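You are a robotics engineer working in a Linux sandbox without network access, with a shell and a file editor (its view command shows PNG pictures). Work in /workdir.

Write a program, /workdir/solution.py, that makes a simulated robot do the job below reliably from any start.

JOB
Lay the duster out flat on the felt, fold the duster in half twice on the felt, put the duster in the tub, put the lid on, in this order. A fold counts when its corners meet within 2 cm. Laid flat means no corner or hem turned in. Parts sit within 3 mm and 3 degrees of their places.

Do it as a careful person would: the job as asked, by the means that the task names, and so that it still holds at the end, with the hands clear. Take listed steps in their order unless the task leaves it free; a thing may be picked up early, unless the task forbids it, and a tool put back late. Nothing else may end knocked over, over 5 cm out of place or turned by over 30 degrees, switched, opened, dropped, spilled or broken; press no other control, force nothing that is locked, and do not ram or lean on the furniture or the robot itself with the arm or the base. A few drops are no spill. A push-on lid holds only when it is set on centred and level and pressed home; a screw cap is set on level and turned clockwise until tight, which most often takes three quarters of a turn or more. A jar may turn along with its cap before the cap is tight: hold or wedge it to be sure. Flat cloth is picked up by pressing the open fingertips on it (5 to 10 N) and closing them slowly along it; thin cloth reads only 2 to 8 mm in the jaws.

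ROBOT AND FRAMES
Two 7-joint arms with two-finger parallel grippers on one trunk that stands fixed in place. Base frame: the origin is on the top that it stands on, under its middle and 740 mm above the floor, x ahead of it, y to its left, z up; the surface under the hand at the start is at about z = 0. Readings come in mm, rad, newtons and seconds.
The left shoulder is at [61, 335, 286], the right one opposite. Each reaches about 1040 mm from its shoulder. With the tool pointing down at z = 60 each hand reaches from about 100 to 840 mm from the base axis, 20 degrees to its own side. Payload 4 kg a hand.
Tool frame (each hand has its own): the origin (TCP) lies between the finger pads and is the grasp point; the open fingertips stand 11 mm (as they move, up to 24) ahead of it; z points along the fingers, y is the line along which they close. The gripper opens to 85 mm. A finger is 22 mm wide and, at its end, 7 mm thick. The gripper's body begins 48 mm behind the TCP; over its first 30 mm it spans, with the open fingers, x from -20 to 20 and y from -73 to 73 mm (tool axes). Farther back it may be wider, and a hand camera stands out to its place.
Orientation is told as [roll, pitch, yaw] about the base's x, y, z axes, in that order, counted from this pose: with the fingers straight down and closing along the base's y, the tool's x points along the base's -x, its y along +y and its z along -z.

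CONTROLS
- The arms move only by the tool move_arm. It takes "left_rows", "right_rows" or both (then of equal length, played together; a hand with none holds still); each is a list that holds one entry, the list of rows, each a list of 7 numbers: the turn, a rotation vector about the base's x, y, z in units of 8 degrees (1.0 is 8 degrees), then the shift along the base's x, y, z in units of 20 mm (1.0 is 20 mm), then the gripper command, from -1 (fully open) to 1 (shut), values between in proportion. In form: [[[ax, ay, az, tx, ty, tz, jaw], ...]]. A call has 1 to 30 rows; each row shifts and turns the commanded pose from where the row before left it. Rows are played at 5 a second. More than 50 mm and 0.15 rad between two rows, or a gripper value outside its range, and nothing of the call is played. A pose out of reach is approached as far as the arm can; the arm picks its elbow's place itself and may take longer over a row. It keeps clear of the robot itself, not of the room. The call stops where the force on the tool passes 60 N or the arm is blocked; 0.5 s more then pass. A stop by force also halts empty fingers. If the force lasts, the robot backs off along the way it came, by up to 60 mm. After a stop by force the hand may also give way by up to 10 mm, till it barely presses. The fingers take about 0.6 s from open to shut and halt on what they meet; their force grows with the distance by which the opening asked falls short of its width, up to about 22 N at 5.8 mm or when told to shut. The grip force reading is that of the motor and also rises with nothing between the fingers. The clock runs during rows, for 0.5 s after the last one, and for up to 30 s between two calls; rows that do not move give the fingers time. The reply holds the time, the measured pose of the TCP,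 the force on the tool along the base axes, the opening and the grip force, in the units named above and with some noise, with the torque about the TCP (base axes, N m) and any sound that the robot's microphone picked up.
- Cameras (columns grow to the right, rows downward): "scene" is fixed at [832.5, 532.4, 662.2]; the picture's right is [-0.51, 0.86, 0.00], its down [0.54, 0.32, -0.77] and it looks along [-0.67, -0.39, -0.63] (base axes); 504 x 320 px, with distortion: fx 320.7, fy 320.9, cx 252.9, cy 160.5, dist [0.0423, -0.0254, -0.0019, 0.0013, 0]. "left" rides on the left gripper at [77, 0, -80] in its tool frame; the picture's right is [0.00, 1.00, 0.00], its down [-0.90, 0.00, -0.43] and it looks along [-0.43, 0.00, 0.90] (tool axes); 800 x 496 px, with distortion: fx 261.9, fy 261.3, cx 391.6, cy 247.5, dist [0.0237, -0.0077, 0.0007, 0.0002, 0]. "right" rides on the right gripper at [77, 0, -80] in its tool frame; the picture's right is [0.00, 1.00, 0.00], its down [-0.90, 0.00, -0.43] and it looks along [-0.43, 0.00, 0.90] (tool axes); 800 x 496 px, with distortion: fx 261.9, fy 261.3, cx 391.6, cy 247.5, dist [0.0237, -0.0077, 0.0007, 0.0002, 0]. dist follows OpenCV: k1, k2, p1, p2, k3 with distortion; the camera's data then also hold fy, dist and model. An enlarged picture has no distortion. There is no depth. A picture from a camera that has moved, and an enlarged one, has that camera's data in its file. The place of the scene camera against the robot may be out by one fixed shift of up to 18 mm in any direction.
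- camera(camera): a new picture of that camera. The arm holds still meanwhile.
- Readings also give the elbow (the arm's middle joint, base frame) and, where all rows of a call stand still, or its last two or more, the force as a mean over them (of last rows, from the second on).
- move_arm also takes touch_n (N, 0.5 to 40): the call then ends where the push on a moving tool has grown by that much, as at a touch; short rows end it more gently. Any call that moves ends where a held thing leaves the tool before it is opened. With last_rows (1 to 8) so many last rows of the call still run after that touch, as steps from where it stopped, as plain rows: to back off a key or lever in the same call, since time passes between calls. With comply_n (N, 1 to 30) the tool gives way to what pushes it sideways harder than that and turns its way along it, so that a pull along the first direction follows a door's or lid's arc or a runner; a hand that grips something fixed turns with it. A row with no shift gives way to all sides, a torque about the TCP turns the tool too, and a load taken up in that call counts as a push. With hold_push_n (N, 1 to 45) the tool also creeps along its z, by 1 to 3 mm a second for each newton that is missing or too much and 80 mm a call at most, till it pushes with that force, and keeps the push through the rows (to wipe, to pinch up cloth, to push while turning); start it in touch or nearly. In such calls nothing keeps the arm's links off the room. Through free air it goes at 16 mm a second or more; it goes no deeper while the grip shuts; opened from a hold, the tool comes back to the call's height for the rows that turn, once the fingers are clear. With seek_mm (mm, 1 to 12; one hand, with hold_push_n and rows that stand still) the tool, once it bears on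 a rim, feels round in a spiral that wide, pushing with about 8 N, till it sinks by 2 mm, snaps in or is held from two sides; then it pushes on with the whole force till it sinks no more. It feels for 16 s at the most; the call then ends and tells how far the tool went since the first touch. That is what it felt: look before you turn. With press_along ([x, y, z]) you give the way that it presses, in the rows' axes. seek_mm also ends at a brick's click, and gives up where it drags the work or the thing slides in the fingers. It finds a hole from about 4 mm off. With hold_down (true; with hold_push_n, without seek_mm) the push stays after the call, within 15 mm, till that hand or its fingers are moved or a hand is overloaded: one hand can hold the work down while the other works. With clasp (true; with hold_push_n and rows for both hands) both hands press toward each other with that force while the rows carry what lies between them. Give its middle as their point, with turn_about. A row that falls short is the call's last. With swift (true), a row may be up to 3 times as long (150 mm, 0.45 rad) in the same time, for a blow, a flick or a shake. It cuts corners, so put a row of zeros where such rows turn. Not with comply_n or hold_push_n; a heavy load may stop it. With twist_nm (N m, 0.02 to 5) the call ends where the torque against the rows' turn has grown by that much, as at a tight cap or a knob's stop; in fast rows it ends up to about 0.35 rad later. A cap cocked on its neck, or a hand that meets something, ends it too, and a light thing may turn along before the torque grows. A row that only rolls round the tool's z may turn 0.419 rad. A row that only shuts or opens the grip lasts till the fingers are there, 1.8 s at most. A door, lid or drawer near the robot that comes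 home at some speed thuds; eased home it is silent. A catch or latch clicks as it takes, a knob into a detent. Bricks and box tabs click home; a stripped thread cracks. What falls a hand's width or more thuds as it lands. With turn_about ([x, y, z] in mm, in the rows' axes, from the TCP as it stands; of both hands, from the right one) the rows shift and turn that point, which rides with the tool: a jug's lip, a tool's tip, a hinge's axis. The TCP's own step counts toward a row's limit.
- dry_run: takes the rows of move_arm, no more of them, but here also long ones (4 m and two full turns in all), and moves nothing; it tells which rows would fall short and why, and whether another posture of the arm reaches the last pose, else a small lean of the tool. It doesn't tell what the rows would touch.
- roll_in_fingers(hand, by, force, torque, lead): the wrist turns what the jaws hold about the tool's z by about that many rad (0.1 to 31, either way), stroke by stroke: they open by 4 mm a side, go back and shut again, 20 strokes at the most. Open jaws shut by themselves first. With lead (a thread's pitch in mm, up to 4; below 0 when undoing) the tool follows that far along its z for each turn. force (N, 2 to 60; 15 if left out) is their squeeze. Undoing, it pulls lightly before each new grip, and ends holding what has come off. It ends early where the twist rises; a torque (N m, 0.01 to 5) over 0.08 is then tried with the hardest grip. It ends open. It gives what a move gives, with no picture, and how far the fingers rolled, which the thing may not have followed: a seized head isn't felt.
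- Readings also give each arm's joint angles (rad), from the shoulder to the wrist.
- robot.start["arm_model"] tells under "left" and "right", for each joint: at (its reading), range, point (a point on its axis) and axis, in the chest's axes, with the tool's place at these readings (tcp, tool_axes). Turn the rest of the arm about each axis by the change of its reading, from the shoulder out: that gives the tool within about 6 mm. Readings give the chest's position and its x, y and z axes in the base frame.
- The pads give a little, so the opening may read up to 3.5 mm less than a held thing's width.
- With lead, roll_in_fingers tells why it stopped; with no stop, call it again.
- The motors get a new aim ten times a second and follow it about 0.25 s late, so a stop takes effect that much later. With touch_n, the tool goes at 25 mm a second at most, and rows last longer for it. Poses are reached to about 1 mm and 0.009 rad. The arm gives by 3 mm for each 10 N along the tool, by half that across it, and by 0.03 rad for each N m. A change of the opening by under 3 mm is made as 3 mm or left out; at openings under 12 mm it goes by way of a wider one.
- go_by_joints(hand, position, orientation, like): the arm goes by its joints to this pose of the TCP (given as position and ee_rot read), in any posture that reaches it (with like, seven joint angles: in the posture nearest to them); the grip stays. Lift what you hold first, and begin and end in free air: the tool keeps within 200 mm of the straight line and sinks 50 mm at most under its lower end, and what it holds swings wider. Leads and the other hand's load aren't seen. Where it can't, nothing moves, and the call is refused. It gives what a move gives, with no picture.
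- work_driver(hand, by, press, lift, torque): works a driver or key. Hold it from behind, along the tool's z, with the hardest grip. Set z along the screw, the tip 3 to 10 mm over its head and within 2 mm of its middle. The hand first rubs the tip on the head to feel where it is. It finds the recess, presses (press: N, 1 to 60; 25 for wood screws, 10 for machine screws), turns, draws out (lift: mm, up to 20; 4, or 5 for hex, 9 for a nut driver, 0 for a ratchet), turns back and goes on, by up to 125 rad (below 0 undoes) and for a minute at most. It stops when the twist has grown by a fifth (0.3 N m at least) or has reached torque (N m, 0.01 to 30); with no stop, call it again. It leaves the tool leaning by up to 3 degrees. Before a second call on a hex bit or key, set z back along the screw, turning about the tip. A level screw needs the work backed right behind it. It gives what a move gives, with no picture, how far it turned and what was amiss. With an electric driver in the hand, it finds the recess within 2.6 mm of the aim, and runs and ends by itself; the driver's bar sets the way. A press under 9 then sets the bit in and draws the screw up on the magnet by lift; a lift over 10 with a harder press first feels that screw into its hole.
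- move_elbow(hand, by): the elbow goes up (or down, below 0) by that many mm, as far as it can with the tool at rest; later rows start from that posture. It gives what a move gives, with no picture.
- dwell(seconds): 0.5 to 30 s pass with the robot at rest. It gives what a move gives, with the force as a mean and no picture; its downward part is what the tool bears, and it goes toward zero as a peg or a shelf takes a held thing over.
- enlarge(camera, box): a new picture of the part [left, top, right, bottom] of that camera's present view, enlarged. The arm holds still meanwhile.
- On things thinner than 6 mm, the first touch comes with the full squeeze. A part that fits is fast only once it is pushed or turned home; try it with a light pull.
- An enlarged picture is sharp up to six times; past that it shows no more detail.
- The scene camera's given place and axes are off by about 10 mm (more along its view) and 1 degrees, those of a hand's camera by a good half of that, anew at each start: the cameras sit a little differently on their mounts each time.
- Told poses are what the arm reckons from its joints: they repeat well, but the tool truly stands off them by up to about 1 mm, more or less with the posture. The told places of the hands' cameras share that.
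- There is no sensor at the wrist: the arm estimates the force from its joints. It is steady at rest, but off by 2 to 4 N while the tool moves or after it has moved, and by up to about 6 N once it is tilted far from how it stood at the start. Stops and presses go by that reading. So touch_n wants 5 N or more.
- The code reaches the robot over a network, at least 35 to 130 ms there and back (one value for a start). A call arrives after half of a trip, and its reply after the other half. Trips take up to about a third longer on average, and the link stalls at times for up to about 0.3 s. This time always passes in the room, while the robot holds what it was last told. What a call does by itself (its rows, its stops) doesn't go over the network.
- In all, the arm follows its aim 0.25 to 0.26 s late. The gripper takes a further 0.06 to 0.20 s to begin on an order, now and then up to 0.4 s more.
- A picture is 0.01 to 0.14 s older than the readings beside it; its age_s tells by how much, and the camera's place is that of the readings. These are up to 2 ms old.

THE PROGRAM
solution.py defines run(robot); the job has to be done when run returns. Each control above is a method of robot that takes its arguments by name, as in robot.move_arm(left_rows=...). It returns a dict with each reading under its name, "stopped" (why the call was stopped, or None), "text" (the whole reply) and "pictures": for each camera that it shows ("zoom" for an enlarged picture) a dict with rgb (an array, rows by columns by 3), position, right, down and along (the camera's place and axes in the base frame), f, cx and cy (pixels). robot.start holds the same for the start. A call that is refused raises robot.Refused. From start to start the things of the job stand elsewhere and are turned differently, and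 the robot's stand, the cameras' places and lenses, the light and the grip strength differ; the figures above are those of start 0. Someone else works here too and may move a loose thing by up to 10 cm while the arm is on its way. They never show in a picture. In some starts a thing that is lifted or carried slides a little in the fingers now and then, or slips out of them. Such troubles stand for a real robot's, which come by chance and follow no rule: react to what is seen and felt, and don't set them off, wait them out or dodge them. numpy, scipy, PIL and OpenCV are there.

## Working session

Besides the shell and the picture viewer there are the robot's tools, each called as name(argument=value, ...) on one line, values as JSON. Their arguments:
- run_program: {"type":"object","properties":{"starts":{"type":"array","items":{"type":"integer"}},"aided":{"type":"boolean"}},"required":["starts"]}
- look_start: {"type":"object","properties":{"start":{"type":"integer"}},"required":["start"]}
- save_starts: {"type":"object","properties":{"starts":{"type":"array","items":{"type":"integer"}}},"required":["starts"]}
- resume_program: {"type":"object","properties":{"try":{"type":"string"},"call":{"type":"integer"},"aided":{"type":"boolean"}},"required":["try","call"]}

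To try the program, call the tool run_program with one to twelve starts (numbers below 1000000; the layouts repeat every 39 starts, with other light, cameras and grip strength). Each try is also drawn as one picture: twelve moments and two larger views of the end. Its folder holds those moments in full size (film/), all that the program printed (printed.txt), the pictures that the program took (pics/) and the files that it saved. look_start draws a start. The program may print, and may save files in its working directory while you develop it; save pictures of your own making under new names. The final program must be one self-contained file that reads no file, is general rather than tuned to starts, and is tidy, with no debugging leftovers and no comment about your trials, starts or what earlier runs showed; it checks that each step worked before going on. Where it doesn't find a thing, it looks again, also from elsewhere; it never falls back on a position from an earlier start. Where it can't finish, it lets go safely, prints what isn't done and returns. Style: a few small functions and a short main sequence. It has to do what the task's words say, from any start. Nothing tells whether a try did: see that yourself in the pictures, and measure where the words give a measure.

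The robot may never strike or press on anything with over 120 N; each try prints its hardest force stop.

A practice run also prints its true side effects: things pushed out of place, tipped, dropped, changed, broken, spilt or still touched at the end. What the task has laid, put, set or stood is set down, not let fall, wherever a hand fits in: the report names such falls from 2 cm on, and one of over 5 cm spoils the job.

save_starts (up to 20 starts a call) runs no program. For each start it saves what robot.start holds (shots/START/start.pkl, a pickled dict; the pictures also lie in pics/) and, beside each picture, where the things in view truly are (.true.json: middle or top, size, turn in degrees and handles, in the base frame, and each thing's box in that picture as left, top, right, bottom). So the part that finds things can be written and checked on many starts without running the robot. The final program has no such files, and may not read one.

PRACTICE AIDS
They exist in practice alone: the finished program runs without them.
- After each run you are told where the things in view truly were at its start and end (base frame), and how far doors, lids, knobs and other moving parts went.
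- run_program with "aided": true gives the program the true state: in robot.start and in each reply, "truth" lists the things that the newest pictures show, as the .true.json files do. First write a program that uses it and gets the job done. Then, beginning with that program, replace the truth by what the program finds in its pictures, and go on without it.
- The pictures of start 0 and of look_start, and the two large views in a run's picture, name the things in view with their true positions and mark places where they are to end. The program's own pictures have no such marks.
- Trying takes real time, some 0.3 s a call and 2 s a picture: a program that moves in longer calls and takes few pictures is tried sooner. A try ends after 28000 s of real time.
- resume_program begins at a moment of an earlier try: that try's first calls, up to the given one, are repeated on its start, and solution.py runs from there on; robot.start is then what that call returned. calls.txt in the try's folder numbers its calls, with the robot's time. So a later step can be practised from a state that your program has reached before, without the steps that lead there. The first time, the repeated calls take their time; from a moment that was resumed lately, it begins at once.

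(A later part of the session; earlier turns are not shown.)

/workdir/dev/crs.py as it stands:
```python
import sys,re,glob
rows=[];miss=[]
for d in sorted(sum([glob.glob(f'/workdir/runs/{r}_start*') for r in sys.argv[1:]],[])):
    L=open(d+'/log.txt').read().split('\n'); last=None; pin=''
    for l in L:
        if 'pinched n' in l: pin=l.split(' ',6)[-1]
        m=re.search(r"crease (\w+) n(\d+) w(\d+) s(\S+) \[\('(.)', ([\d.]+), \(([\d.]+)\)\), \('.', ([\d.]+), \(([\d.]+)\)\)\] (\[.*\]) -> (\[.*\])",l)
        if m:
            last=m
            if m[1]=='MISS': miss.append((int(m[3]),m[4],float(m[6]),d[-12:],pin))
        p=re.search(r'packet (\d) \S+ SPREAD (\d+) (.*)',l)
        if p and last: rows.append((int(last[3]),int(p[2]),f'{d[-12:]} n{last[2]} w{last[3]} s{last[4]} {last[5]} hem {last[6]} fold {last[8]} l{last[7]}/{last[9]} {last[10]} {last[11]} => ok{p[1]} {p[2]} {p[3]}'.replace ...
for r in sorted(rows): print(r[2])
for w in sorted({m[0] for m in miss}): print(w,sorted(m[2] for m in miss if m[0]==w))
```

```bash
cd /workdir; python dev/crs.py 144 145 146 147 148 2>&1 | head -150; cat src/f_tub.py
```

```text
147_start158 n225 w40 s2F7 r hem 2.8 fold 3.2 l0.0/0.22 [(148,0),(147,-1),(-143,-9),(-140,-13)] [(148,2),(147,2),(-114,-3),(-110,-6)] => ok1 12 [(-7,0),(-1,-4),(3,3),(5,1)]
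147_start160 n901 w40 s2F11 l hem 2.9 fold 3.6 l0.0/0.1 [(145,5),(150,8),(-146,-5),(-142,-12)] [(140,2),(146,0),(-115,-2),(-110,-9)] => ok0 14 [(-9,4),(2,-5),(4,0),(4,2)]
147_start168 n147 w40 s0F11 r hem 5.2 fold 1.5 l0.0/0.22 [(149,-9),(146,-5),(-138,-17),(-133,-14)] [(152,4),(149,5),(-111,5),(-105,5)] => ok0 14 [(-9,2),(2,-8),(4,6),(3,0)]
147_start176 n769 w40 s0F7 l hem 3.6 fold 2.9 l0.0/0.34 [(150,-5),(148,0),(-143,-16),(-139,-17)] [(149,-9),(148,-4),(-115,-12),(-110,-11)] => ok0 22 [(-14,6),(2,-6),(8,2),(4,-3)]
147_start177 n422 w40 s0F11 l hem 2.6 fold 3.2 l0.0/0.34 [(154,24),(149,-5),(-138,-18),(-134,-17)] [(145,15),(145,-12),(-115,-15),(-100,-22)] => ok1 22 [(-15,-1),(2,0),(7,3),(7,-2)]
147_start174 n417 w46 s3F7 r hem 2.8 fold 3.1 l0.0/0.22 [(148,-1),(150,-1),(-143,-18),(-142,-16)] [(149,2),(152,1),(-110,-9),(-109,-7)] => ok1 15 [(-9,2),(-1,-3),(6,4),(5,-2)]
146_start119 n81 w46 s2 r hem 2.9 fold 1.9 l0.0/0.22 [(147,-3),(149,-1),(-142,-22),(-144,-13)] [(146,-4),(148,-5),(-90,-25),(-93,-16)] => ok0 17 [(-10,0),(4,-3),(6,4),(0,0)]
147_start168 n294 w46 s0F7 r hem 4.0 fold 1.2 l0.0/0.22 [(149,-7),(146,-8),(-140,-4),(-139,-15)] [(151,-3),(149,-7),(-106,4),(-98,-5)] => ok0 17 [(-5,-1),(5,-2),(6,-4),(-6,8)]
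148_start202 n297 w46 s0 l hem 3.2 fold 2.8 l0.0/0.34 [(147,5),(148,-4),(-138,-17),(-138,3)] [(142,-7),(147,-14),(-94,-18),(-94,-7)] => ok1 17 [(-11,0),(6,2),(1,2),(5,-3)]
147_start168 n451 w46 s1F11 r hem 2.8 fold 2.8 l0.0/0.22 [(147,1),(148,4),(-144,-2),(-139,-11)] [(147,2),(148,4),(-113,-2),(-107,-11)] => ok1 21 [(-12,6),(1,-3),(7,-3),(5,0)]
148_start201 n625 w46 s0 l hem 4.0 fold 4.0 l0.0/0.22 [(148,-3),(149,-1),(-143,-4),(-143,-12)] [(150,-3),(150,-1),(-109,-1),(-99,-15)] => ok0 21 [(-4,2),(0,-5),(8,-7),(-5,9)]
147_start160 n305 w46 s0F11 l hem 2.9 fold 2.5 l0.0/0.1 [(148,-9),(151,-1),(-141,-10),(-137,-18)] [(154,-1),(158,3),(-98,-12),(-95,-18)] => ok0 25 [(2,-1),(3,-15),(-5,5),(-1,11)]
147_start181 n234 w46 s0F11 r hem 4.5 fold 2.8 l0.0/0.46 [(152,24),(146,-4),(-141,-16),(-136,-22)] [(152,15),(146,-6),(-109,-14),(-95,-18)] => ok0 26 [(2,-13),(4,-2),(4,5),(-11,10)]
147_start173 n312 w46 s0F11 l hem 3.5 fold 3.5 l0.0/0.22 [(145,6),(153,10),(-137,-9),(-137,-11)] [(140,0),(151,5),(-112,2),(-109,-17)] => ok0 29 [(-15,9),(3,-12),(6,-10),(6,12)]
148_start195 n522 w46 s0 r hem 2.7 fold 2.7 l0.0/0.34 [(150,4),(147,3),(-143,-11),(-141,-10)] [(150,12),(151,11),(-111,-12),(-108,-17)] => ok0 29 [(-10,-11),(2,-15),(1,14),(7,12)]
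147_start165 n259 w46 s0F11 l hem 3.1 fold 3.1 l0.0/0.22 [(141,7),(155,-5),(-133,-13),(-140,-18)] [(143,12),(163,-1),(-94,-9),(-97,-13)] => ok0 31 [(-4,-9),(20,4),(-10,2),(-5,2)]
148_start198 n587 w46 s0 l hem 4.4 fold 2.3 l0.0/0.34 [(145,23),(152,0),(-138,-19),(-135,-20)] [(144,17),(149,-9),(-111,-16),(-96,-23)] => ok0 31 [(-13,-16),(5,-1),(10,3),(-2,14)]
148_start206 n453 w46 s0 r hem 5.0 fold 10.9 l0.0/0.22 [(150,8),(144,-7),(-136,-21),(-137,-26)] [(152,11),(147,-2),(-106,-21),(-96,-25)] => ok0 31 [(-5,-11),(6,-14),(5,11),(-6,14)]
147_start161 n545 w46 s0F11 l hem 3.6 fold 3.6 l0.0/0.22 [(142,24),(155,3),(-136,-20),(-142,-7)] [(143,26),(157,6),(-96,-18),(-98,-10)] => ok0 36 [(-15,-19),(20,-9),(-2,15),(-2,14)]
148_start210 n624 w46 s0 r hem 3.5 fold 3.5 l0.0/0.22 [(156,0),(149,-5),(-138,-11),(-123,-4)] [(155,0),(149,-4),(-108,-2),(-87,-1)] => ok1 38 [(1,-2),(7,-4),(14,0),(-23,6)]
148_start217 n665 w46 s0 r hem 3.1 fold 1.6 l0.0/0.22 [(149,1),(153,2),(-139,-20),(-135,-9)] [(153,-1),(157,3),(-96,-14),(-93,-3)] => ok0 42 [(-2,0),(16,-21),(-6,15),(-7,6)]
147_start170 n132 w46 s0F11 r hem 3.6 fold 2.8 l0.0/0.22 [(145,1),(149,1),(-141,-3),(-142,-14)] [(159,16),(165,12),(-96,-10),(-95,-18)] => ok0 43 [(-7,-23),(19,-12),(-7,15),(-5,20)]
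148_start225 n371 w49 s1 r hem 3.6 fold 3.6 l0.0/0.22 [(152,-4),(153,-4),(-136,-14),(-130,-5)] [(154,-2),(154,-2),(-83,-20),(-77,-9)] => ok1 18 [(0,2),(9,-5),(-3,8),(-6,-5)]
148_start232 n574 w49 s1 r hem 3.2 fold 2.4 l0.0/0.22 [(154,14),(145,5),(-144,-13),(-127,-2)] [(150,17),(144,7),(-107,-2),(-86,3)] => ok0 20 [(-2,4),(7,-2),(8,1),(-12,-3)]
148_start210 n398 w49 s1 r hem 3.5 fold 3.5 l0.0/0.22 [(158,11),(152,-1),(-143,-7),(-135,-18)] [(153,8),(146,-4),(-107,-1),(-92,-14)] => ok1 44 [(-26,6),(13,-8),(16,-7),(-3,9)]
148_start210 n197 w49 s1 r hem 3.5 fold 3.8 l0.0/0.22 [(148,-4),(155,1),(-138,-16),(-130,-12)] [(148,-2),(157,2),(-93,-15),(-87,-12)] => ok0 47 [(-3,4),(14,-29),(-3,15),(-9,10)]
148_start222 n571 w49 s1 l hem 3.6 fold 4.0 l0.0/0.22 [(147,-8),(156,-1),(-141,-16),(-136,-18)] [(146,-9),(157,-5),(-96,-14),(-89,-17)] => ok0 47 [(-16,8),(26,-13),(0,3),(-9,2)]
148_start228 n258 w49 s1 l hem 2.9 fold 3.2 l0.0/0.22 [(155,24),(154,1),(-139,-9),(-124,-26)] [(157,28),(157,5),(-94,-8),(-76,-22)] => ok0 58 [(6,-25),(19,-13),(-2,12),(-23,26)]
148_start217 n327 w52 s3 r hem 2.9 fold 3.1 l0.0/0.22 [(148,1),(147,4),(-138,-3),(-133,-11)] [(147,8),(147,9),(-93,-1),(-90,-16)] => ok0 19 [(-9,2),(8,-7),(-1,-6),(1,11)]
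148_start198 n316 w52 s2 r hem 3.6 fold 11.5 l0.0/0.22 [(149,1),(156,4),(-137,-12),(-143,-11)] [(153,3),(160,5),(-94,-11),(-95,-13)] => ok0 31 [(-6,2),(18,-13),(-7,4),(-4,8)]
148_start232 n256 w52 s3 r hem 3.6 fold 2.4 l0.0/0.22 [(148,5),(156,12),(-137,-16),(-145,-10)] [(148,13),(157,18),(-93,-9),(-96,-9)] => ok0 34 [(-2,-4),(15,-15),(-5,8),(-7,11)]
148_start206 n211 w52 s2 l hem 2.6 fold 2.6 l0.0/0.22 [(148,-3),(154,0),(-139,-12),(-138,-6)] [(150,4),(160,12),(-91,-10),(-89,-4)] => ok0 35 [(-3,3),(16,-18),(-6,9),(-7,5)]
148_start222 n390 w52 s6 l hem 3.3 fold 3.3 l0.0/0.22 [(155,5),(144,-7),(-143,-12),(-132,-18)] [(158,14),(148,1),(-105,-1),(-80,-15)] => ok0 37 [(-16,-14),(12,-8),(15,1),(-11,21)]
40 [2.0, 2.0, 2.0, 2.0, 2.1, 2.1, 2.1, 2.2, 2.3, 2.4, 2.4, 2.4]
46 [1.5, 1.9, 2.0, 2.0, 2.1, 2.1, 2.1, 2.3, 2.3, 2.4, 2.4, 2.4, 2.4, 2.4, 2.4, 2.4, 2.4, 2.4, 2.4, 2.5, 2.5, 8.8, 9.6, 10.1, 10.3, 10.5, 10.8, 10.8, 11.1]
49 [2.3, 2.5, 7.2, 8.2, 8.4, 9.6, 10.0, 10.4, 10.9, 11.1]
52 [8.8, 9.2, 10.1, 10.1, 10.1, 10.4, 10.8, 10.9, 10.9, 10.9, 11.2, 11.2, 11.2, 11.2, 11.2, 11.2, 11.2, 11.6, 11.6, 11.6]


# ---------------------------------------------------------------- the tub

# The folded corner's way along a diagonal of the tub, as (ahead of its middle, toward the first crease, height)s.
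TUB_LAY = ((-200, 32, 30), (-165, 32, 70), (-100, 32, 72), (-20, 22, 70), (45, 12, 58), (72, 8, 34), (76, 8, 14))
TUB_LEANS = [complex(ahead, aside) for aside in (0, 0.15, -0.15, 0.3, -0.3) for ahead in (0.2, 0.4, 0, -0.2)]
ROUGH_LEANS = [0.3, 0.2 + 0.25j, 0.2 - 0.25j]
BITE_WIDTH, DRAWBAR = 40, 90


def run_up(bench, grip, goal, way):
    """(cost, the fingers' places, their turns) for towing the duster like a trailer, to arrive at the goal heading that way."""
    ahead, t, found = -grip.inward, np.linspace(0, 1, 9)[:, None], []
    start, end = grip.at - DRAWBAR * ahead, goal - DRAWBAR * way
    for handle in (20, 45, 85, 140):
        controls = np.array([start, start + handle * ahead, end - handle * way, end])
        track = (t ** np.arange(4) * (1 - t) ** np.arange(3, -1, -1) * [1, 3, 3, 1]) @ controls
        headings = unit((t ** np.arange(3) * (1 - t) ** np.arange(2, -1, -1) * [1, 2, 1]) @ np.diff(controls) + 1e-6)
        places, turns = track + DRAWBAR * headings, np.unwrap(np.angle(headings / ahead))
        slews = abs(np.angle(np.diff(places) / (headings[1:] + headings[:-1])))
        cost = abs(np.diff(places)) @ (1 / 400 + np.maximum(slews - 0.6, 0) ** 2 / 30)
        cost += clutter(bench, np.r_[track + 45j * headings, track - 45j * headings, places[:-1]], 150) / 16
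        found.append((cost, places, turns))
    return min(found, key=cost_of)


def tub_path(bench, pose, places, turns, lay, lean):
    """Tows the duster to the tub (8 stops), and draws it over the rim and down inside."""
    over_lid = outside(bench.lid, places) < 25
    tow = [Pose(at, 30 + 18 * high, pose.yaw + turn, pose.lean + (lean - pose.lean) * share)
           for at, high, turn, share in zip(places, over_lid, turns, np.linspace(0, 0.7, len(places)))]
    return tow[1:] + [Pose(at, z, tow[-1].yaw, lean) for at, z in lay[1:]]


def stowing_plan(bench, tip, to_first, to_second, leans):
    """(cost, hand, pinching pose, path) for the easiest way to take the duster to the tub by its folded corner."""
    ahead, side = unit(to_first + to_second), 1j * np.sign((to_first / to_second).imag)
    grip, best = Grip(tip + ahead * (6 * side - 16), -ahead), (3 * OUT, None, None, None)
    pinches = [(hand, *bench.stance(hand, Pose(grip.at, 0, yaw, 0.03 * grip.inward), SIDE_LEAN * np.exp(1j * yaw)))
               for hand in HANDS for yaw in wound(hand, grip.at, np.angle(ahead * np.array([1j, -1j])))]
    for way in bench.tub.axis * unit(1 + 1j) * QUARTERS:
        lay = [(bench.tub.at + way * (s + aside * side), z) for s, aside, z in TUB_LAY]
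        tow_cost, *tow = run_up(bench, grip, lay[0][0], way)
        for (hand, pinch_cost, pose), lean in product(pinches, leans):
            cost = tow_cost + pinch_cost + 20 * abs(pose.lean) ** 2 + 15 * lean.imag ** 2 + 3 * (lean.real - 0.25) ** 2
            if cost < best[0]:
                path = tub_path(bench, pose, *tow, lay, way * lean)
                cost += max(bench.strain(hand, path[k]) for k in (3, 9, -1))
                best = min(best, (cost, hand, pose, path), key=cost_of)
    return best


def stow(bench, ring, to_first, to_second):
    """Takes the corner where both creases meet, from which no layer can fall away, and slides the duster into the tub."""
    arms, quad, ahead = bench.arms, quad_of(ring), unit(to_first + to_second)
    corner, bench.tub = quad[np.argmax(along(quad, ahead))], bench.measure(TUB, bench.tub)
    _, hand, pose, path = stowing_plan(bench, corner + ahead * along(ring - corner, ahead).max(), to_first, to_second, TUB_LEANS)
    if not hand:
        raise Hitch('no hand reaches both the duster and the tub')
    path = [{hand: stop} for stop in path]
    hover(bench, {hand: pose}, BITE_WIDTH, path, ring)
    pinch(bench, {hand: pose}, 9, [-ahead * (BITE_WIDTH / 2 - 3)])
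    arms.follow([raised(arms.poses([hand]), 14)] + path[:9], 18)
    if strayed(bench.picture(hand), TUB, bench.tub) and not bench.hitches:
        arms.follow([raised(path[7], -15)], 18)
        raise Hitch('the tub has been moved')
    arms.follow(path[9:-2], 18)
    if arms.feel(path[-2:], 5, 12) and arms.pose(hand).z > 25:
        raise Hitch('the hand met the tub')
    arms.set_jaws([hand], 24)
    arms.rise([hand], 70)


def tub_contents(bench):
    """The outline of the duster if most of it lies in the tub, else None."""
    bench.tub = bench.measure(FULL_TUB, bench.tub)
    ring = duster_ring([bench.view], bench.tub.at, 200, 1.2, bench.felt, None)
    return ring if ring is not None and outside(bench.tub, ring.mean()) < 0 else None


def lies_neatly(bench, ring):
    """Whether the duster is still folded to a square, and nowhere reaches up to the rim."""
    sides, (foot, height) = cv2.minAreaRect(np.float32(np.c_[ring.real, ring.imag]))[1], bench.view.eye()
    at_rim = ring + (foot - ring) * (TUB.top - 6) / height
    return outside(bench.tub, at_rim).max() < -2 and HALF - 10 < min(sides) and max(sides) < HALF + 9 and area(ring) > 0.86 * np.prod(sides)


def fetch_out(bench, ring):
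    """Lifts the duster out of the tub and lays it on the felt."""
    middle = bench.tub.at + (ring.mean() - bench.tub.at) * min(1, 25 / abs(ring.mean() - bench.tub.at))
    moves = [(0, Move([Grip(middle, way)], BITE_WIDTH, ahead, bench.drape)) for way in bench.tub.axis * QUARTERS[:2] for ahead in QUARTERS]
    move, poses, path = best_move(bench, moves)
    hover(bench, raised(poses, 14), move.width, path)
    pinch(bench, raised(poses, 14), 8)
    draw_down(bench, hang(bench, poses, move.ahead, move.lay)[1], move.width)


def fold_and_stow(bench):
    """Takes each step only when the pictures show that the one before it worked; else it begins anew."""
    creases, stowed = [], False
    while bench.has_time():
        try:
            ring = tub_contents(bench) if stowed else None
            if ring is not None:
                if len(creases) == 2 and lies_neatly(bench, ring):
                    return
                creases = []
                fetch_out(bench, ring)
            ring, stowed = bench.outline(), False
            if bench.hitches > 7:
                creases = []
            if len(creases) == 2 and is_folded(bench, ring, creases[1], FOURFOLD):
                stowed = True
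                stow(bench, ring, *creases)
            elif len(creases) == 1 and is_folded(bench, ring, creases[0], DOUBLED):
                creases = fold_again(bench, ring, creases[0])
            elif creases:
                creases, askew = [], creases
                unfold(bench, ring, askew)
            else:
                creases = [fold_once(bench, flatten(bench, ring))]
            bench.hitches = 0
        except Hitch:
            set_down(bench)
    raise Hitch('it does not come to lie folded in the tub')


# ---------------------------------------------------------------- the lid

KNOB = 28
ASKEW_LID = LID._replace(top=33)


def sized_up(view, kind, seen):
    """The true place of a level lid that was looked for at the kind's height, and its true height, from its apparent size."""
    (foot, height), scale = view.eye(), kind.side / seen.side
    return Square(foot + (seen.at - foot) * scale, seen.axis, kind.side), height - (height - kind.top) * scale


def lid_pose(view, around):
    """The lid, the height of its top's middle and the way that it slopes up, from its four corners; None unless all are seen."""
    points, (foot, height) = grid(around, 240, 1.2), view.eye()
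    ring = ring_of(view.read(view.shows(LID), points, ASKEW_LID.top) > 0.5, points, 1.2)
    if ring is None:
        return None
    quad = quad_of(ring)

    def misses(x):
        corners = x[:3] + tilt(complex(*x[4:])).apply(xyz(LID.side / 2 * (1 + 1j) * QUARTERS * np.exp(1j * x[3]), 0))
        gaps = foot + (corners[:, :2] @ [1, 1j] - foot) * (height - ASKEW_LID.top) / (height - corners[:, 2]) - quad
        return np.r_[gaps.real, gaps.imag]
    fit = least_squares(misses, [*xyz(quad.mean(), ASKEW_LID.top), np.angle((quad[0] - quad.mean()) / (1 + 1j)), 0, 0])
    if abs(fit.fun).max() < 5:
        return Square(complex(*fit.x[:2]), np.exp(1j * fit.x[3]), LID.side), fit.x[2], complex(*fit.x[4:])


def find_lid(bench):
    """The lid, the height of its top and its slope: on the table, on the tub, or leaning on something."""
    for _ in range(6):
        view = bench.look_down(bench.lid.at, 270, bench.lid.axis)
        lid, top, slope = lid_pose(view, bench.lid.at) or (None, 0, 0)
        if lid and abs(lid.at - bench.lid.at) < 35:
            kind = LID._replace(top=top)
            exact = abs(slope) < 0.06 and refine([view], kind, lid)
            return (*sized_up(view, kind, exact), 0) if exact else (lid, top, slope)
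        bench.lid = lid or search([view], ASKEW_LID, bench.lid.at, 130) or search(bench.all_views(), ASKEW_LID, bench.felt.at, 550) or bench.tub
    raise Hitch('the lid is not to be seen')


def moved_with(pose, lid, goal, about=0):
    """The hand's pose that puts the lid square on the goal's place, by a turn of about that much."""
    turn = about + np.angle((goal.axis / lid.axis / np.exp(1j * about)) ** 4) / 4
    return Pose(goal.at + (pose.at - lid.at) * np.exp(1j * turn), pose.z, pose.yaw + turn, pose.lean * np.exp(1j * turn))


def lid_plan(bench, top, slope, goal):
    """The hand, its pose at the knob just over the lid's plate, and its turn for taking the lid to the goal."""
    lid, found = bench.lid, []
    for hand, heading, lean, quarter in product(HANDS, np.exp(1j * np.arange(12) * np.pi / 6), SIDE_LEAN, QUARTERS):
        turn = np.angle(goal.axis * quarter / lid.axis)
        if abs(turn) < 2:
            knob = Pose(lid.at - 12 * slope, top + 14 + 11 * abs(lean) + 20 * abs(slope), wound(hand, lid.at, np.angle(heading)), lean * heading)
            take = backed_off(knob, -12)
            put = moved_with(take, lid, goal, turn)
            strain = max(bench.strain(hand, pose._replace(z=110)) for pose in (take, between(take, put, 0.5), put))
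            found.append((strain + 12 * lean ** 2 + abs(turn) / 2 + 25 * abs(along(slope, 1j * heading)), hand, take, turn))
    return min(found, key=cost_of)[1:]


def grip_knob(bench, hand, take, top, slope):
    """Lowers the open fingers round the knob, while a level lid is seen to stay, and shuts them."""
    arms = bench.arms
    arms.jaws[hand] = 66
    bench.go({hand: backed_off(take, 55)})
    for back in (30, 0):
        seen = bench.lid if slope else locate(bench.picture(hand), LID._replace(top=top), bench.lid.at, 130)
        if not seen or abs(seen.at - bench.lid.at) > 5 + 4 * bench.hitches:
            raise Hitch('the lid has been moved')
        arms.feel([{hand: backed_off(take, back)}], 5, 9)
    arms.set_jaws([hand], KNOB + 6)
    arms.set_jaws([hand], 0)
    if abs(arms.state[hand + '_opening'] - KNOB) > 5:
        raise Hitch('the knob was missed')


def carry_lid(bench, hand, goal, turn, slope=0):
    pose = bench.arms.pose(hand)
    clear = pose._replace(z=max(pose.z + 10, 82) + 135 * abs(slope))
    bench.arms.follow([{hand: clear}, {hand: moved_with(clear, bench.lid, goal, turn)}], 20)
    bench.lid = goal


def press_lid_home(bench, hand):
    """Squares the held lid over the tub by sight and presses it down; tells whether it came to the height of its seat."""
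    arms, pose, view = bench.arms, bench.arms.pose(hand), bench.picture(hand)
    kind = LID._replace(top=pose.z - 3)
    lid, top = sized_up(view, kind, locate(view, kind, pose.at, 30) or bench.tub._replace(side=LID.side))
    home = moved_with(pose, lid, bench.tub)._replace(z=pose.z - top + SEATED_LID.top)
    arms.follow([{hand: home._replace(z=home.z + 14)}], 15)
    arms.feel([{hand: home._replace(z=home.z - 9)}], 3, 15)
    if 3.5 < arms.pose(hand).z - home.z < 10:
        arms.play({hand: [[0] * 6 + [1]] * 2}, hold_push_n=15, seek_mm=5, press_along=[0, 0, -1])
    return arms.holds(hand) and arms.pose(hand).z - home.z < 3.5


def let_go(bench):
    """Sets down what is held, opens the fingers and draws low hands back."""
    arms = bench.arms
    for hand in HANDS:
        if arms.holds(hand) and arms.state[hand + '_contact_force'][2] < 8:
            arms.feel([{hand: arms.pose(hand)._replace(z=6)}], 5, 9)
        if arms.jaws[hand] < 60:
            arms.set_jaws([hand], 60)
        if arms.pose(hand).z < 100:
            arms.play(arms.rows([{hand: backed_off(arms.pose(hand), 50)}], 25, 0.14))


def put_lid_on(bench):
    """Seats the lid on the tub; where it does not go home it is laid on the felt, and tub and lid are measured anew."""
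    aside, seated = Square(bench.middle, bench.felt.axis, LID.side), False
    for bench.hitches in np.arange(14) // 3:
        with suppress(Hitch):
            bench.lid, top, slope = find_lid(bench)
            if seated and not slope and abs(top - SEATED_LID.top) < 5 and abs(bench.lid.at - bench.tub.at) < 15:
                return
            seated, on_table = False, top < 20 and not slope
            if on_table:
                bench.tub = bench.measure(FULL_TUB, bench.tub)
            hand, take, turn = lid_plan(bench, top, slope, bench.tub if on_table else aside)
            grip_knob(bench, hand, take, top, slope)
            if on_table:
                carry_lid(bench, hand, bench.tub, turn)
                seated, turn = press_lid_home(bench, hand), 0
            if not seated:
                carry_lid(bench, hand, aside, turn, slope)
        let_go(bench)
    raise Hitch('it does not go home')


def run(robot):
    bench = Bench(robot)
    for step, undone in ((survey, 'nothing is done'), (fold_and_stow, 'the duster is not put away and the lid is not on'),
                         (put_lid_on, 'the lid is not on')):
        try:
            step(bench)
        except (Hitch, robot.Refused) as hitch:
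            print(f'Unfinished, {undone}: {hitch}.')
            return let_go(bench)
    print('The duster lies folded in the tub and the lid is on.')
```

```bash
cd /workdir; cat src/a_head.py src/d_bench.py; sed -n 1,200p src/e_cloth.py
```

```text
"""Spread the duster on the felt, fold it twice, put it in the tub and put the lid on.

Places and directions on the table are complex numbers (x + iy, mm, base frame); angles are in rad.
"""
import re
from collections import namedtuple
from contextlib import suppress
from itertools import permutations, product

import cv2
import numpy as np
from scipy.ndimage import gaussian_filter1d, maximum_filter1d
from scipy.optimize import least_squares
from scipy.spatial.transform import Rotation

Square = namedtuple('Square', 'at axis side')
Kind = namedtuple('Kind', 'name side top edge_colour')  # edge_colour: RGB mix that rises on leaving it
Pose = namedtuple('Pose', 'at z yaw lean')  # of the shut fingertips; lean points the way they slant
Grip = namedtuple('Grip', 'at inward')  # middle between the open fingers; the line they close along
Corner = namedtuple('Corner', 'at inward angle blunt index')
Lay = namedtuple('Lay', 'length run behind spots')  # what hangs; how far it is drawn; hands to its middle; (cost, middle, way)s
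Move = namedtuple('Move', 'grips width ahead lay')  # width of the open jaws; ahead points from the cloth to its held side

FELT = Kind('felt', 420, 0, (1, 0, -1))
TUB = Kind('tub', 190, 50, (0, 0, -1))
FULL_TUB = TUB._replace(name='tub with the duster')
LID = Kind('lid', 192, 10, (2, -2, 0))
SEATED_LID = LID._replace(top=53)
DUSTER_SIDE = 297
FELT_TO_WALL = 540
PATIENCE = 2450  # seconds for the work on the duster
QUARTERS = 1j ** np.arange(4)

HANDS = ('left', 'right')
OTHER = {'left': 'right', 'right': 'left'}
SHOULDER = {'left': 61 + 335j, 'right': 61 - 335j}
SHOULDER_Z, UPPER_ARM, FOREARM, WRIST_TO_TIP, TCP_TO_TIP, OPEN = 286, 421, 314, 333, 24, 85
MAST = -12 + 0j


class Hitch(Exception):
    """A step went wrong in a way that another try may mend."""


def unit(v):
    return v / (abs(v) + 1e-12)


def along(v, direction):
    return (v * np.conj(direction)).real


def xyz(at, z):
    return np.stack(np.broadcast_arrays(np.real(at), np.imag(at), z), -1).astype(float)


def grid(centre, half, step, axis=1):
    line = np.arange(-half, half + step / 2, step)
    return centre + axis * (line[None, :] + 1j * line[:, None])


def outside(square, points):
    """How far the points lie outside the square; below zero inside it."""
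    local = (points - square.at) / square.axis
    return np.maximum(abs(local.real), abs(local.imag)) - square.side / 2



# ---------------------------------------------------------------- the workplace

class Bench:
    """What is known of the table and the things on it, and the hands that work there."""

    def __init__(self, robot):
        self.robot, self.arms = robot, Arms(robot)
        self.random = np.random.default_rng(0)
        self.mounts, self.creeps, self.last_held, self.hitches = {}, {}, [], 0
        self.felt = self.tub = self.lid = self.wall = self.duster = self.middle = self.view = self.drape = self.hem = None

    def has_time(self):
        self.arms.state = self.robot.dwell(seconds=0.5)
        return self.arms.state['t'] < PATIENCE

    def strain(self, hand, pose):
        """The cost of a pose, from the arm's limits and from nearness to things; 0 is easy."""
        balls, excess = arm_balls(hand, pose)
        at, z, radius = balls[:, 0] + 1j * balls[:, 1], balls[:, 2], balls[:, 3]
        gaps = [gap(balls, MAST_BALLS) - 10, gap(balls[:len(HAND_BALLS)], BASE_BALLS) - 10, (z - radius)[4:].min(),
                FELT_TO_WALL - 50 - (along(at - self.felt.at, self.wall) + radius).max()]
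        for thing, top in ((self.tub, TUB.top), (self.lid, LID.top)):
            if thing and outside(thing, pose.at) > -35:
                gaps.append((np.hypot(np.maximum(outside(thing, at), 0), np.maximum(z - top, 0)) - radius).min() - 14)
        return sum(max(0, e) ** 2 for e in excess + [(12 - g) / 5 for g in gaps])

    def stance(self, hand, pose, leans=ANY_LEAN, back=0):
        """(cost, pose) for the easiest of these leans, added to the pose's own and then backed off along the tool."""
        best = np.inf, pose
        for lean in leans:
            if abs(lean) ** 2 * 6 >= best[0]:
                break
            leant = backed_off(pose._replace(lean=pose.lean + lean), back)
            best = min(best, (abs(lean) ** 2 * 6 + self.strain(hand, leant), leant), key=cost_of)
        return best

    def trouble(self, path):
        """The worst strain and crowding on the way along the path."""
        now, worst = self.arms.poses(), 0
        for stop in path:
            goal = {**now, **stop}
            for share in (0.34, 0.67, 1) if goal != now else ():
                poses = {hand: between(now[hand], goal[hand], share) for hand in HANDS}
                worst = max(worst, crowding(poses) + sum(self.strain(hand, poses[hand]) for hand in stop))
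            now = goal
        return worst

    def travel(self, goals):
        """Takes the hands through the air to these poses, by a way that is clear of the room and the robot."""
        now, found = self.arms.poses(), []
        if max(self.strain(hand, goal) for hand, goal in goals.items()) > 2 * OUT:
            raise Hitch('there is no room for the arm')
        bound = max(crowding({**now, **ends}) + sum(self.strain(hand, ends[hand]) for hand in goals) for ends in (now, goals))
        for path in air_paths(now, goals):
            cost = self.trouble(path) - bound
            if cost > 1:
                found.append((cost, path))
            elif self.arms.can_follow(path):
                break
        else:
            path = next((path for cost, path in sorted(found, key=cost_of)[:5] if cost < OUT and self.arms.can_follow(path)), None)
            if not path:
                raise Hitch('no clear way for the ' + ' and '.join(goals) + ' arm')
        self.arms.follow(path)
        self.arms.right_elbows(goals)

    def resting(self, hand, busy):
        """A pose for this hand that is over the table and out of the way of the other one's poses."""
        now, taken = self.arms.pose(hand), np.vstack([arm_balls(OTHER[hand], pose)[0] for pose in busy])

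        def cost(pose):
            strain = max(self.strain(hand, stop) for stop in air_way(hand, now, pose, 130, 1)[1:])
            apart = gap(arm_balls(hand, pose)[0], taken)
            off_table = max(0, along(self.felt.at - pose.at, self.wall) - 100) / 25
            return strain + off_table + abs(pose.at - now.at) / 300 - min(abs(pose.at - busy[0].at), 450) / 60 - min(apart, 150) / 15
        places = SHOULDER[hand] + 380 * np.exp(1j * np.radians(np.arange(-105, 106, 15)))
        return min([Pose(at, 230, bearing(hand, at) - np.pi, 0j) for at in places] + [now] * int(now.z > 150), key=cost)

    def go(self, goals, then=()):
        """Takes hands to their goals, and an idle hand out of the way of these and of the path that follows."""
        for idle in set(HANDS) - set(goals):
            rest = self.resting(idle, [stop[OTHER[idle]] for stop in (goals, *then)])
            if rest != self.arms.pose(idle):
                goals = {**goals, idle: rest}
        try:
            self.travel(goals)
        except Hitch:
            self.make_room(goals)
            self.travel(goals)

    def make_room(self, goals):
        """Takes the empty hands apart; one that finds no clear way makes a short step to where it is less cramped."""
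        for hand in [hand for hand in HANDS * 2 if not self.arms.holds(hand)]:
            now, other = self.arms.pose(hand), OTHER[hand]
            try:
                self.travel({hand: self.resting(hand, [self.arms.pose(other), goals.get(other, self.arms.pose(other))])})
            except Hitch:
                steps = [now._replace(at=now.at + 80 * way, z=max(now.z, 100)) for way in np.exp(1j * np.pi / 4 * np.arange(8))]
                steps.sort(key=lambda step: self.trouble([{hand: step}]) + self.strain(hand, step) - abs(step.at - self.arms.pose(other).at) / 50)
                for step in steps[:3]:
                    if self.arms.can_follow([{hand: step}]):
                        self.arms.follow([{hand: step}], 20)
                        break

    def outlooks(self, at, back, hands=HANDS, axis=None):
        """(cost, hand, pose) for looking down on a place, the best first."""
        found = []
        for hand, way in product(hands, (axis or self.felt.axis) * QUARTERS):
            yaw = wound(hand, at, np.angle(way))
            cost, pose = self.stance(hand, Pose(at + way * (300 - back) / 3.5, 0, yaw, 0j), back=back)
            x, y, _ = attitude(pose).apply([-77, 0, 104])
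            cost += (abs(pose.at + complex(x, y) - at) / 80) ** 2 + abs(yaw - self.arms.pose(hand).yaw) / 4
            found.append((cost + abs(at - SHOULDER[hand]) / 500 + (hand not in self.mounts), hand, pose))
        return sorted(found, key=cost_of)

    def picture(self, camera, close=False):
        if close:
            picture = self.robot.enlarge(camera=camera, box=[140, 0, 660, 322])['pictures']['zoom']
        else:
            picture = self.robot.camera(camera=camera)['pictures'][camera]
        return View(picture, self.mounts.get(camera, np.zeros(6)))

    def view_from(self, outlooks, close=True):
        """A picture from the first of these outlooks that a hand gets to."""
        for _, hand, pose in outlooks[:4]:
            self.arms.jaws[hand] = OPEN
            try:
                self.go({hand: pose})
            except Hitch:
                continue
            self.view = self.picture(hand, close)
            return self.view
        raise Hitch('no hand gets to look there')

    def all_views(self):
        return [self.picture(camera) for camera in ('scene',) + HANDS]

    def calibrate(self, hand):
        """Finds the felt exactly, and how the hand's camera sits on its mount, from views of the felt's edges."""
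        views, outlooks = [], self.outlooks(self.felt.at, 380, [hand])
        ordered = sorted(outlooks[:3], key=lambda outlook: outlook[2].yaw)
        if abs(ordered[0][2].yaw - self.arms.pose(hand).yaw) > abs(ordered[-1][2].yaw - self.arms.pose(hand).yaw):
            ordered.reverse()
        for outlook in ordered:
            try:
                views.append(self.view_from([outlook], close=False))
            except Hitch:
                continue
        felt = len(views) > 1 and search(views, FELT, self.felt.at, 120)
        felt = felt and refine(views, FELT, felt, calibrate=True)
        if not felt:
            raise Hitch('the felt is not seen from above')
        self.felt, self.mounts[hand] = felt, views[0].mount
        return views

    def look_down(self, at, back, axis=None):
        """A close view of the place from above, by a calibrated camera."""
        hand = self.outlooks(at, back, axis=axis)[0][1]
        if hand not in self.mounts:
            self.calibrate(hand)
        return self.view_from(self.outlooks(at, back, [hand], axis))

    def measure(self, kind, guess):
        """The tub's or the lid's exact place, looked for near the guess and then all over the table."""
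        for _ in range(4):
            if guess:
                view = self.look_down(guess.at, 235 + kind.top, guess.axis)
                seen = search([view], kind, guess.at, 130)
                exact = seen and abs(seen.at - guess.at) < 30 and refine([view], kind, seen)
                if exact and abs(exact.side - kind.side) < 9:
                    return exact
            guess = guess and seen or search(self.all_views(), kind, self.felt.at, 550)
        raise Hitch(f'the {kind.name} is not to be seen')

    def keep_track(self, view):
        """Measures the tub or the lid anew if the view shows it away from its place."""
        for name, kind in (('tub', TUB), ('lid', LID)):
            if strayed(view, kind, getattr(self, name)):
                with suppress(Hitch):
                    setattr(self, name, self.measure(kind, getattr(self, name)))
                    plan_lays(self)

    def outline(self):
        """The duster's outline from above; it is looked for where it was last and then all over the table."""
        for _ in range(5):
            ring = duster_ring([self.look_down(self.duster, 300)], self.duster, 330, 1.2, self.felt, self.tub)
            if ring is not None and abs(ring.mean() - self.duster) < 70:
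                self.duster = ring.mean()
                self.keep_track(self.view)
                return ring
            if ring is None:
                ring = duster_ring(self.all_views(), self.felt.at, 650, 4, self.felt, self.tub)
            self.duster = self.felt.at + 300 * self.random.normal(size=2) @ [1, 1j] if ring is None else ring.mean()
        raise Hitch('the duster is not to be seen')


def cost_of(entry):
    return entry[0]


def survey(bench):
    """Looks for the things, and where one is missed, again with the cameras higher up and turned."""
    for turn in (0.6, -0.6, 1.2, 0):
        try:
            return find_things(bench)
        except Hitch:
            bench.arms.play(bench.arms.rows([{hand: pose._replace(z=330, yaw=bearing(hand, pose.at) - np.pi + turn)
                                              for hand, pose in bench.arms.poses().items()}], 40, 0.14))
    find_things(bench)


def find_things(bench):
    """Finds the felt, the wall, the tub, the lid and the duster."""
    views = bench.all_views()
    felt = bench.felt = search(views, FELT, 300, 700)
    if not felt:
        raise Hitch('the felt is not to be seen')
    tub, lid = search(views, TUB, felt.at, 450), search(views, LID, felt.at, 550)
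    # The felt lies at the table's front edge, so nothing stands beyond that side; the wall is opposite.
    standing = np.array([MAST, *SHOULDER.values()] + [thing.at for thing in (tub, lid) if thing]) - felt.at
    bench.wall = -min(felt.axis * QUARTERS, key=lambda way: along(standing, way).max())
    views += bench.calibrate(bench.outlooks((tub or felt).at, 285)[0][1])
    bench.tub = bench.measure(TUB, tub)
    bench.lid = bench.measure(LID, search(views, LID, felt.at, 550))
    ring = duster_ring(views, felt.at, 650, 4, bench.felt, bench.tub)
    bench.duster = felt.at if ring is None else ring.mean()
    plan_lays(bench)


# ---------------------------------------------------------------- pinching and laying cloth

def middle_of(poses):
    return np.mean([pose.at for pose in poses.values()])


def stances(bench, poses):
    """(cost, poses) with the leans that the arms need; near the table a hand's two fingers stay level."""
    cost, leant = 0, {}
    for hand, pose in poses.items():
        way, inward = np.exp(1j * pose.yaw), middle_of(poses) - pose.at
        splay = way * along(inward, way) / (abs(inward) + 1) * max(0, 100 - abs(inward)) / 800
        strain, leant[hand] = bench.stance(hand, pose._replace(lean=pose.lean + splay), ANY_LEAN if pose.z > 40 else SIDE_LEAN * way)
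        cost += strain
    return cost + crowding(leant), leant


def spanning(poses, span):
    return {hand: pose._replace(at=middle_of(poses) + span / 2 * unit(pose.at - middle_of(poses))) for hand, pose in poses.items()}


def span_of(poses):
    return abs(poses['left'].at - poses['right'].at)


def touching(poses):
    """The poses shifted so that the lower edges of leaning fingertips touch where their middles were."""
    return {hand: pose._replace(at=pose.at + 9 * pose.lean / max(abs(pose.lean), 0.2)) for hand, pose in poses.items()}


def pinch_stances(bench, grips):
    """(cost, poses) for every way to share the grips out among the hands, the best first."""
    found = []
    for hands, sides in product(permutations(HANDS, len(grips)), product((1j, -1j), repeat=len(grips))):
        cost, poses = stances(bench, {hand: Pose(grip.at, 0, wound(hand, grip.at, np.angle(grip.inward * side)), 0j)
                                      for hand, grip, side in zip(hands, grips, sides)})
        found.append((cost, touching(poses)))
    return sorted(found, key=cost_of)


def clutter(bench, points, overhang=-14):
    """The cost of cloth lying at these points, off the felt or against other things."""
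    gaps = [overhang - outside(bench.felt, points), FELT.side / 2 + along(points - bench.felt.at, bench.wall),
            outside(bench.tub, points) - 26, outside(bench.lid, points) - 12]
    gaps += [abs(points - post) - 66 for post in (MAST, *SHOULDER.values())]
    return sum((max(0, -gap.min()) / 11) ** 2 for gap in gaps)


def rectangle(length, width):
    ring = np.exp(2j * np.pi * np.arange(48) / 48)
    ring /= np.maximum(abs(ring.real), abs(ring.imag))
    return (ring.real * length + 1j * ring.imag * width) / 2


def lay_plans(bench, held, ahead, lay, limit=OUT):
    """(cost, way, path) for hanging the cloth over a spot's far end (4 stops) and drawing it down; the best first."""
    middle, height, plans = middle_of(held), max(pose.z for pose in held.values()), []
    high = lay.length + 50
    for spot_cost, centre, way in lay.spots:
        end, turn = centre + way * lay.behind, np.angle(way / ahead)
        across = end - way * lay.run - middle
        stops = [(middle + across * share, turn * share, max(z * high, min(height, high)))
                 for share, z in ((0, 0.45), (0.3, 0.9), (0.65, 1), (1, 1))]
        stops += [(end + way * s, turn, z) for s, z in ((15 - lay.run, lay.length + 22), (130 - lay.run, lay.length - 35),
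                                                        (-lay.length / 2 + 8, lay.length / 2 - 5), (-15, 32), (10, 14), (0, 2))]
        base, worst, path = spot_cost + abs(turn) / 3 + abs(across) / 800, 0, []
        for at, angle, z in reversed(stops):
            if base + worst >= limit:
                break
            cost, poses = stances(bench, {hand: Pose(at + (pose.at - middle) * np.exp(1j * angle), z, pose.yaw + angle, 0j)
                                          for hand, pose in held.items()})
            worst, path = max(worst, cost), [poses] + path
        if base + worst < limit:
            plans.append((base + worst, way, path))
            limit = min(limit, base + worst + 2)
    return sorted(plans, key=cost_of)


def workable(bench, poses, path):
    """Whether the robot itself finds that both hands can come down on these poses, follow the path and rise from its end."""
    return len(poses) < 2 or bench.arms.can_follow([raised(poses, 70), poses, *path, raised(path[-1], 70)], later=True)


def best_move(bench, moves):
    """Of (cost, move)s the one that costs least with the arms' strain, its pinching poses and the path after them.

    After hitches the choice is left more and more to chance, so that they are not repeated."""
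    limit, best = min(moves, key=cost_of)[0] + 3 * OUT, None
    for doubt, move in sorted(moves, key=cost_of):
        for cost, poses in pinch_stances(bench, move.grips) if doubt < limit else ():
            base = doubt + cost / 2 + bench.random.uniform(0, 0.6 + 3 * min(bench.hitches, 5))
            if cost < OUT and base < limit:
                for lay_cost, _, path in lay_plans(bench, poses, move.ahead, move.lay, min(OUT, 2 * (limit - base)))[:2]:
                    if workable(bench, poses, path):
                        limit, best = base + lay_cost / 2, (move, poses, path)
                        break
    if not best:
        raise Hitch('the duster lies out of reach')
    return best


def hover(bench, poses, width, then=(), ring=None):
    """Takes the fingers, opened so wide, over their places; with a ring, sees that the duster still lies so."""
    if not width:
        bench.arms.set_jaws(poses, 0)
    bench.arms.jaws.update(dict.fromkeys(poses, width))
    bench.go({hand: backed_off(pose, 70) for hand, pose in poses.items()}, then)
    for hand in poses if ring is not None and bench.hitches < 2 else ():
        if not still_there(bench.picture(hand), ring, 12 if hand in bench.mounts else 24):
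            raise Hitch('the duster has been moved')


def touch_down(bench, poses):
    bench.arms.follow([{hand: backed_off(pose, 22) for hand, pose in poses.items()}], 20)
    bench.arms.feel([{hand: backed_off(pose, 1) for hand, pose in poses.items()}], 5, 7)


def pinch(bench, poses, force, creeps=(0, 0)):
    """Presses the hovering fingers on the cloth and shuts them, each hand creeping as given; a miss is tried farther in."""
    arms, width = bench.arms, max(bench.arms.jaws[hand] for hand in poses)
    touch_down(bench, poses)
    arms.rub(dict(zip(poses, creeps)), 0, force, 6)
    for (hand, pose), creep in zip(poses.items(), creeps):
        if creep and not arms.holds(hand):
            deeper = {hand: pose._replace(at=pose.at + 12 * unit(creep))}
            arms.follow([{hand: backed_off(arms.pose(hand), 25)}], 20)
            arms.jaws[hand] = width
            touch_down(bench, deeper)
            arms.rub({hand: creep}, 0, force + 2, 6)
    bench.creeps = {hand: creep / np.exp(1j * poses[hand].yaw) for hand, creep in zip(poses, creeps)}
    if not all(map(arms.holds, poses)):
        wipe_off(bench, width + 6)
        raise Hitch('the pinch took nothing')


def try_hold(bench, hands, width):
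    """Lifts the pinched cloth a little, and lays it back if a hand turns out to have too little of it."""
    arms, down = bench.arms, bench.arms.poses(hands)
    arms.play(arms.rows([raised(down, 35)] * 3, 12, 0.14))
    if min(arms.state[hand + '_opening'] for hand in hands) < (1.3 if bench.hitches < 2 else 0.5):
        arms.play(arms.rows([raised(down, 3)], 12, 0.14))
        wipe_off(bench, width + 6)
        raise Hitch('the pinch did not hold')


def hang(bench, hands, ahead, lay):
    """Carries the cloth to where it hangs ready to be laid; returns the way that it will be drawn and that path."""
    for _, way, path in lay_plans(bench, bench.arms.poses(hands), ahead, lay, 2 * OUT)[:6]:
        if bench.arms.can_follow(path):
            bench.arms.follow(path[:4])
            bench.arms.right_elbows(hands)
            bench.duster = middle_of(path[-1]) - way * lay.behind
            return way, path[4:]
    raise Hitch('there is no way to lay the duster from this hold')


def wipe_off(bench, width):
    """Lets go of a pinch on the table: the fingers press and wipe back the way they crept as they open."""
    arms = bench.arms
    held = arms.poses(bench.creeps)
    arms.rub({hand: -1.47 * bench.creeps[hand] * np.exp(1j * pose.yaw) for hand, pose in held.items()}, width, 5, 3)
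    arms.rise(held, 70)


def set_down(bench):
    """After a hitch: one hand lowers what is still held, on the felt if it can; then the hands let go and rise."""
    arms = bench.arms
    bench.hitches += 1
    high = [hand for hand in HANDS if arms.holds(hand) and arms.pose(hand).z > 40]
    if high:
        hand = min(high, key=lambda hand: abs(bench.middle - SHOULDER[hand]))
        arms.set_jaws([OTHER[hand]], 45)
        with suppress(Hitch):
            yaw = bearing(hand, bench.middle) - bearing(hand, arms.pose(hand).at) + arms.pose(hand).yaw
            bench.go({hand: bench.stance(hand, Pose(bench.middle, 60, yaw, 0j))[1]})
        arms.feel([{hand: arms.pose(hand)._replace(z=10)}], 20, 10)
        bench.duster = arms.pose(hand).at
    for hand in HANDS:
        arms.set_jaws([hand], max(arms.jaws[hand], 45))
    for hand in HANDS:
        if arms.pose(hand).z < 90:
            arms.play(arms.rows([{hand: backed_off(arms.pose(hand), 90 - arms.pose(hand).z)}], 25, 0.14))


def felt_spots(bench, length, width, onward):
    """The best (cost, middle, way)s for cloth of this size on the felt; onward(middle, way) costs the next step."""
    spots, shape = [], rectangle(length, width)
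    room = (FELT.side - width) / 2 - 12
    for way in bench.felt.axis * np.exp(2j * np.pi * np.arange(24) / 24):
        fits = sorted([(clutter(bench, middle + way * shape) + abs(middle - bench.middle) / 400, middle)
                       for middle in grid(bench.felt.at, room, room / 4, bench.felt.axis).ravel()], key=cost_of)
        spots += [(cost, middle, way) for cost, middle in fits if cost < fits[0][0] + 1]
    spots = sorted(spots, key=cost_of)
    spots = [spot for spot in spots if spot[0] < spots[0][0] + 4]
    spots = sorted([(cost + onward(middle, way), middle, way) for cost, middle, way in spots[::len(spots) // 150 + 1]], key=cost_of)
    kept = []
    for cost, middle, way in spots:
        if not any(abs(way - other) < 0.3 and abs(middle - near) < 45 for _, near, other in kept):
```

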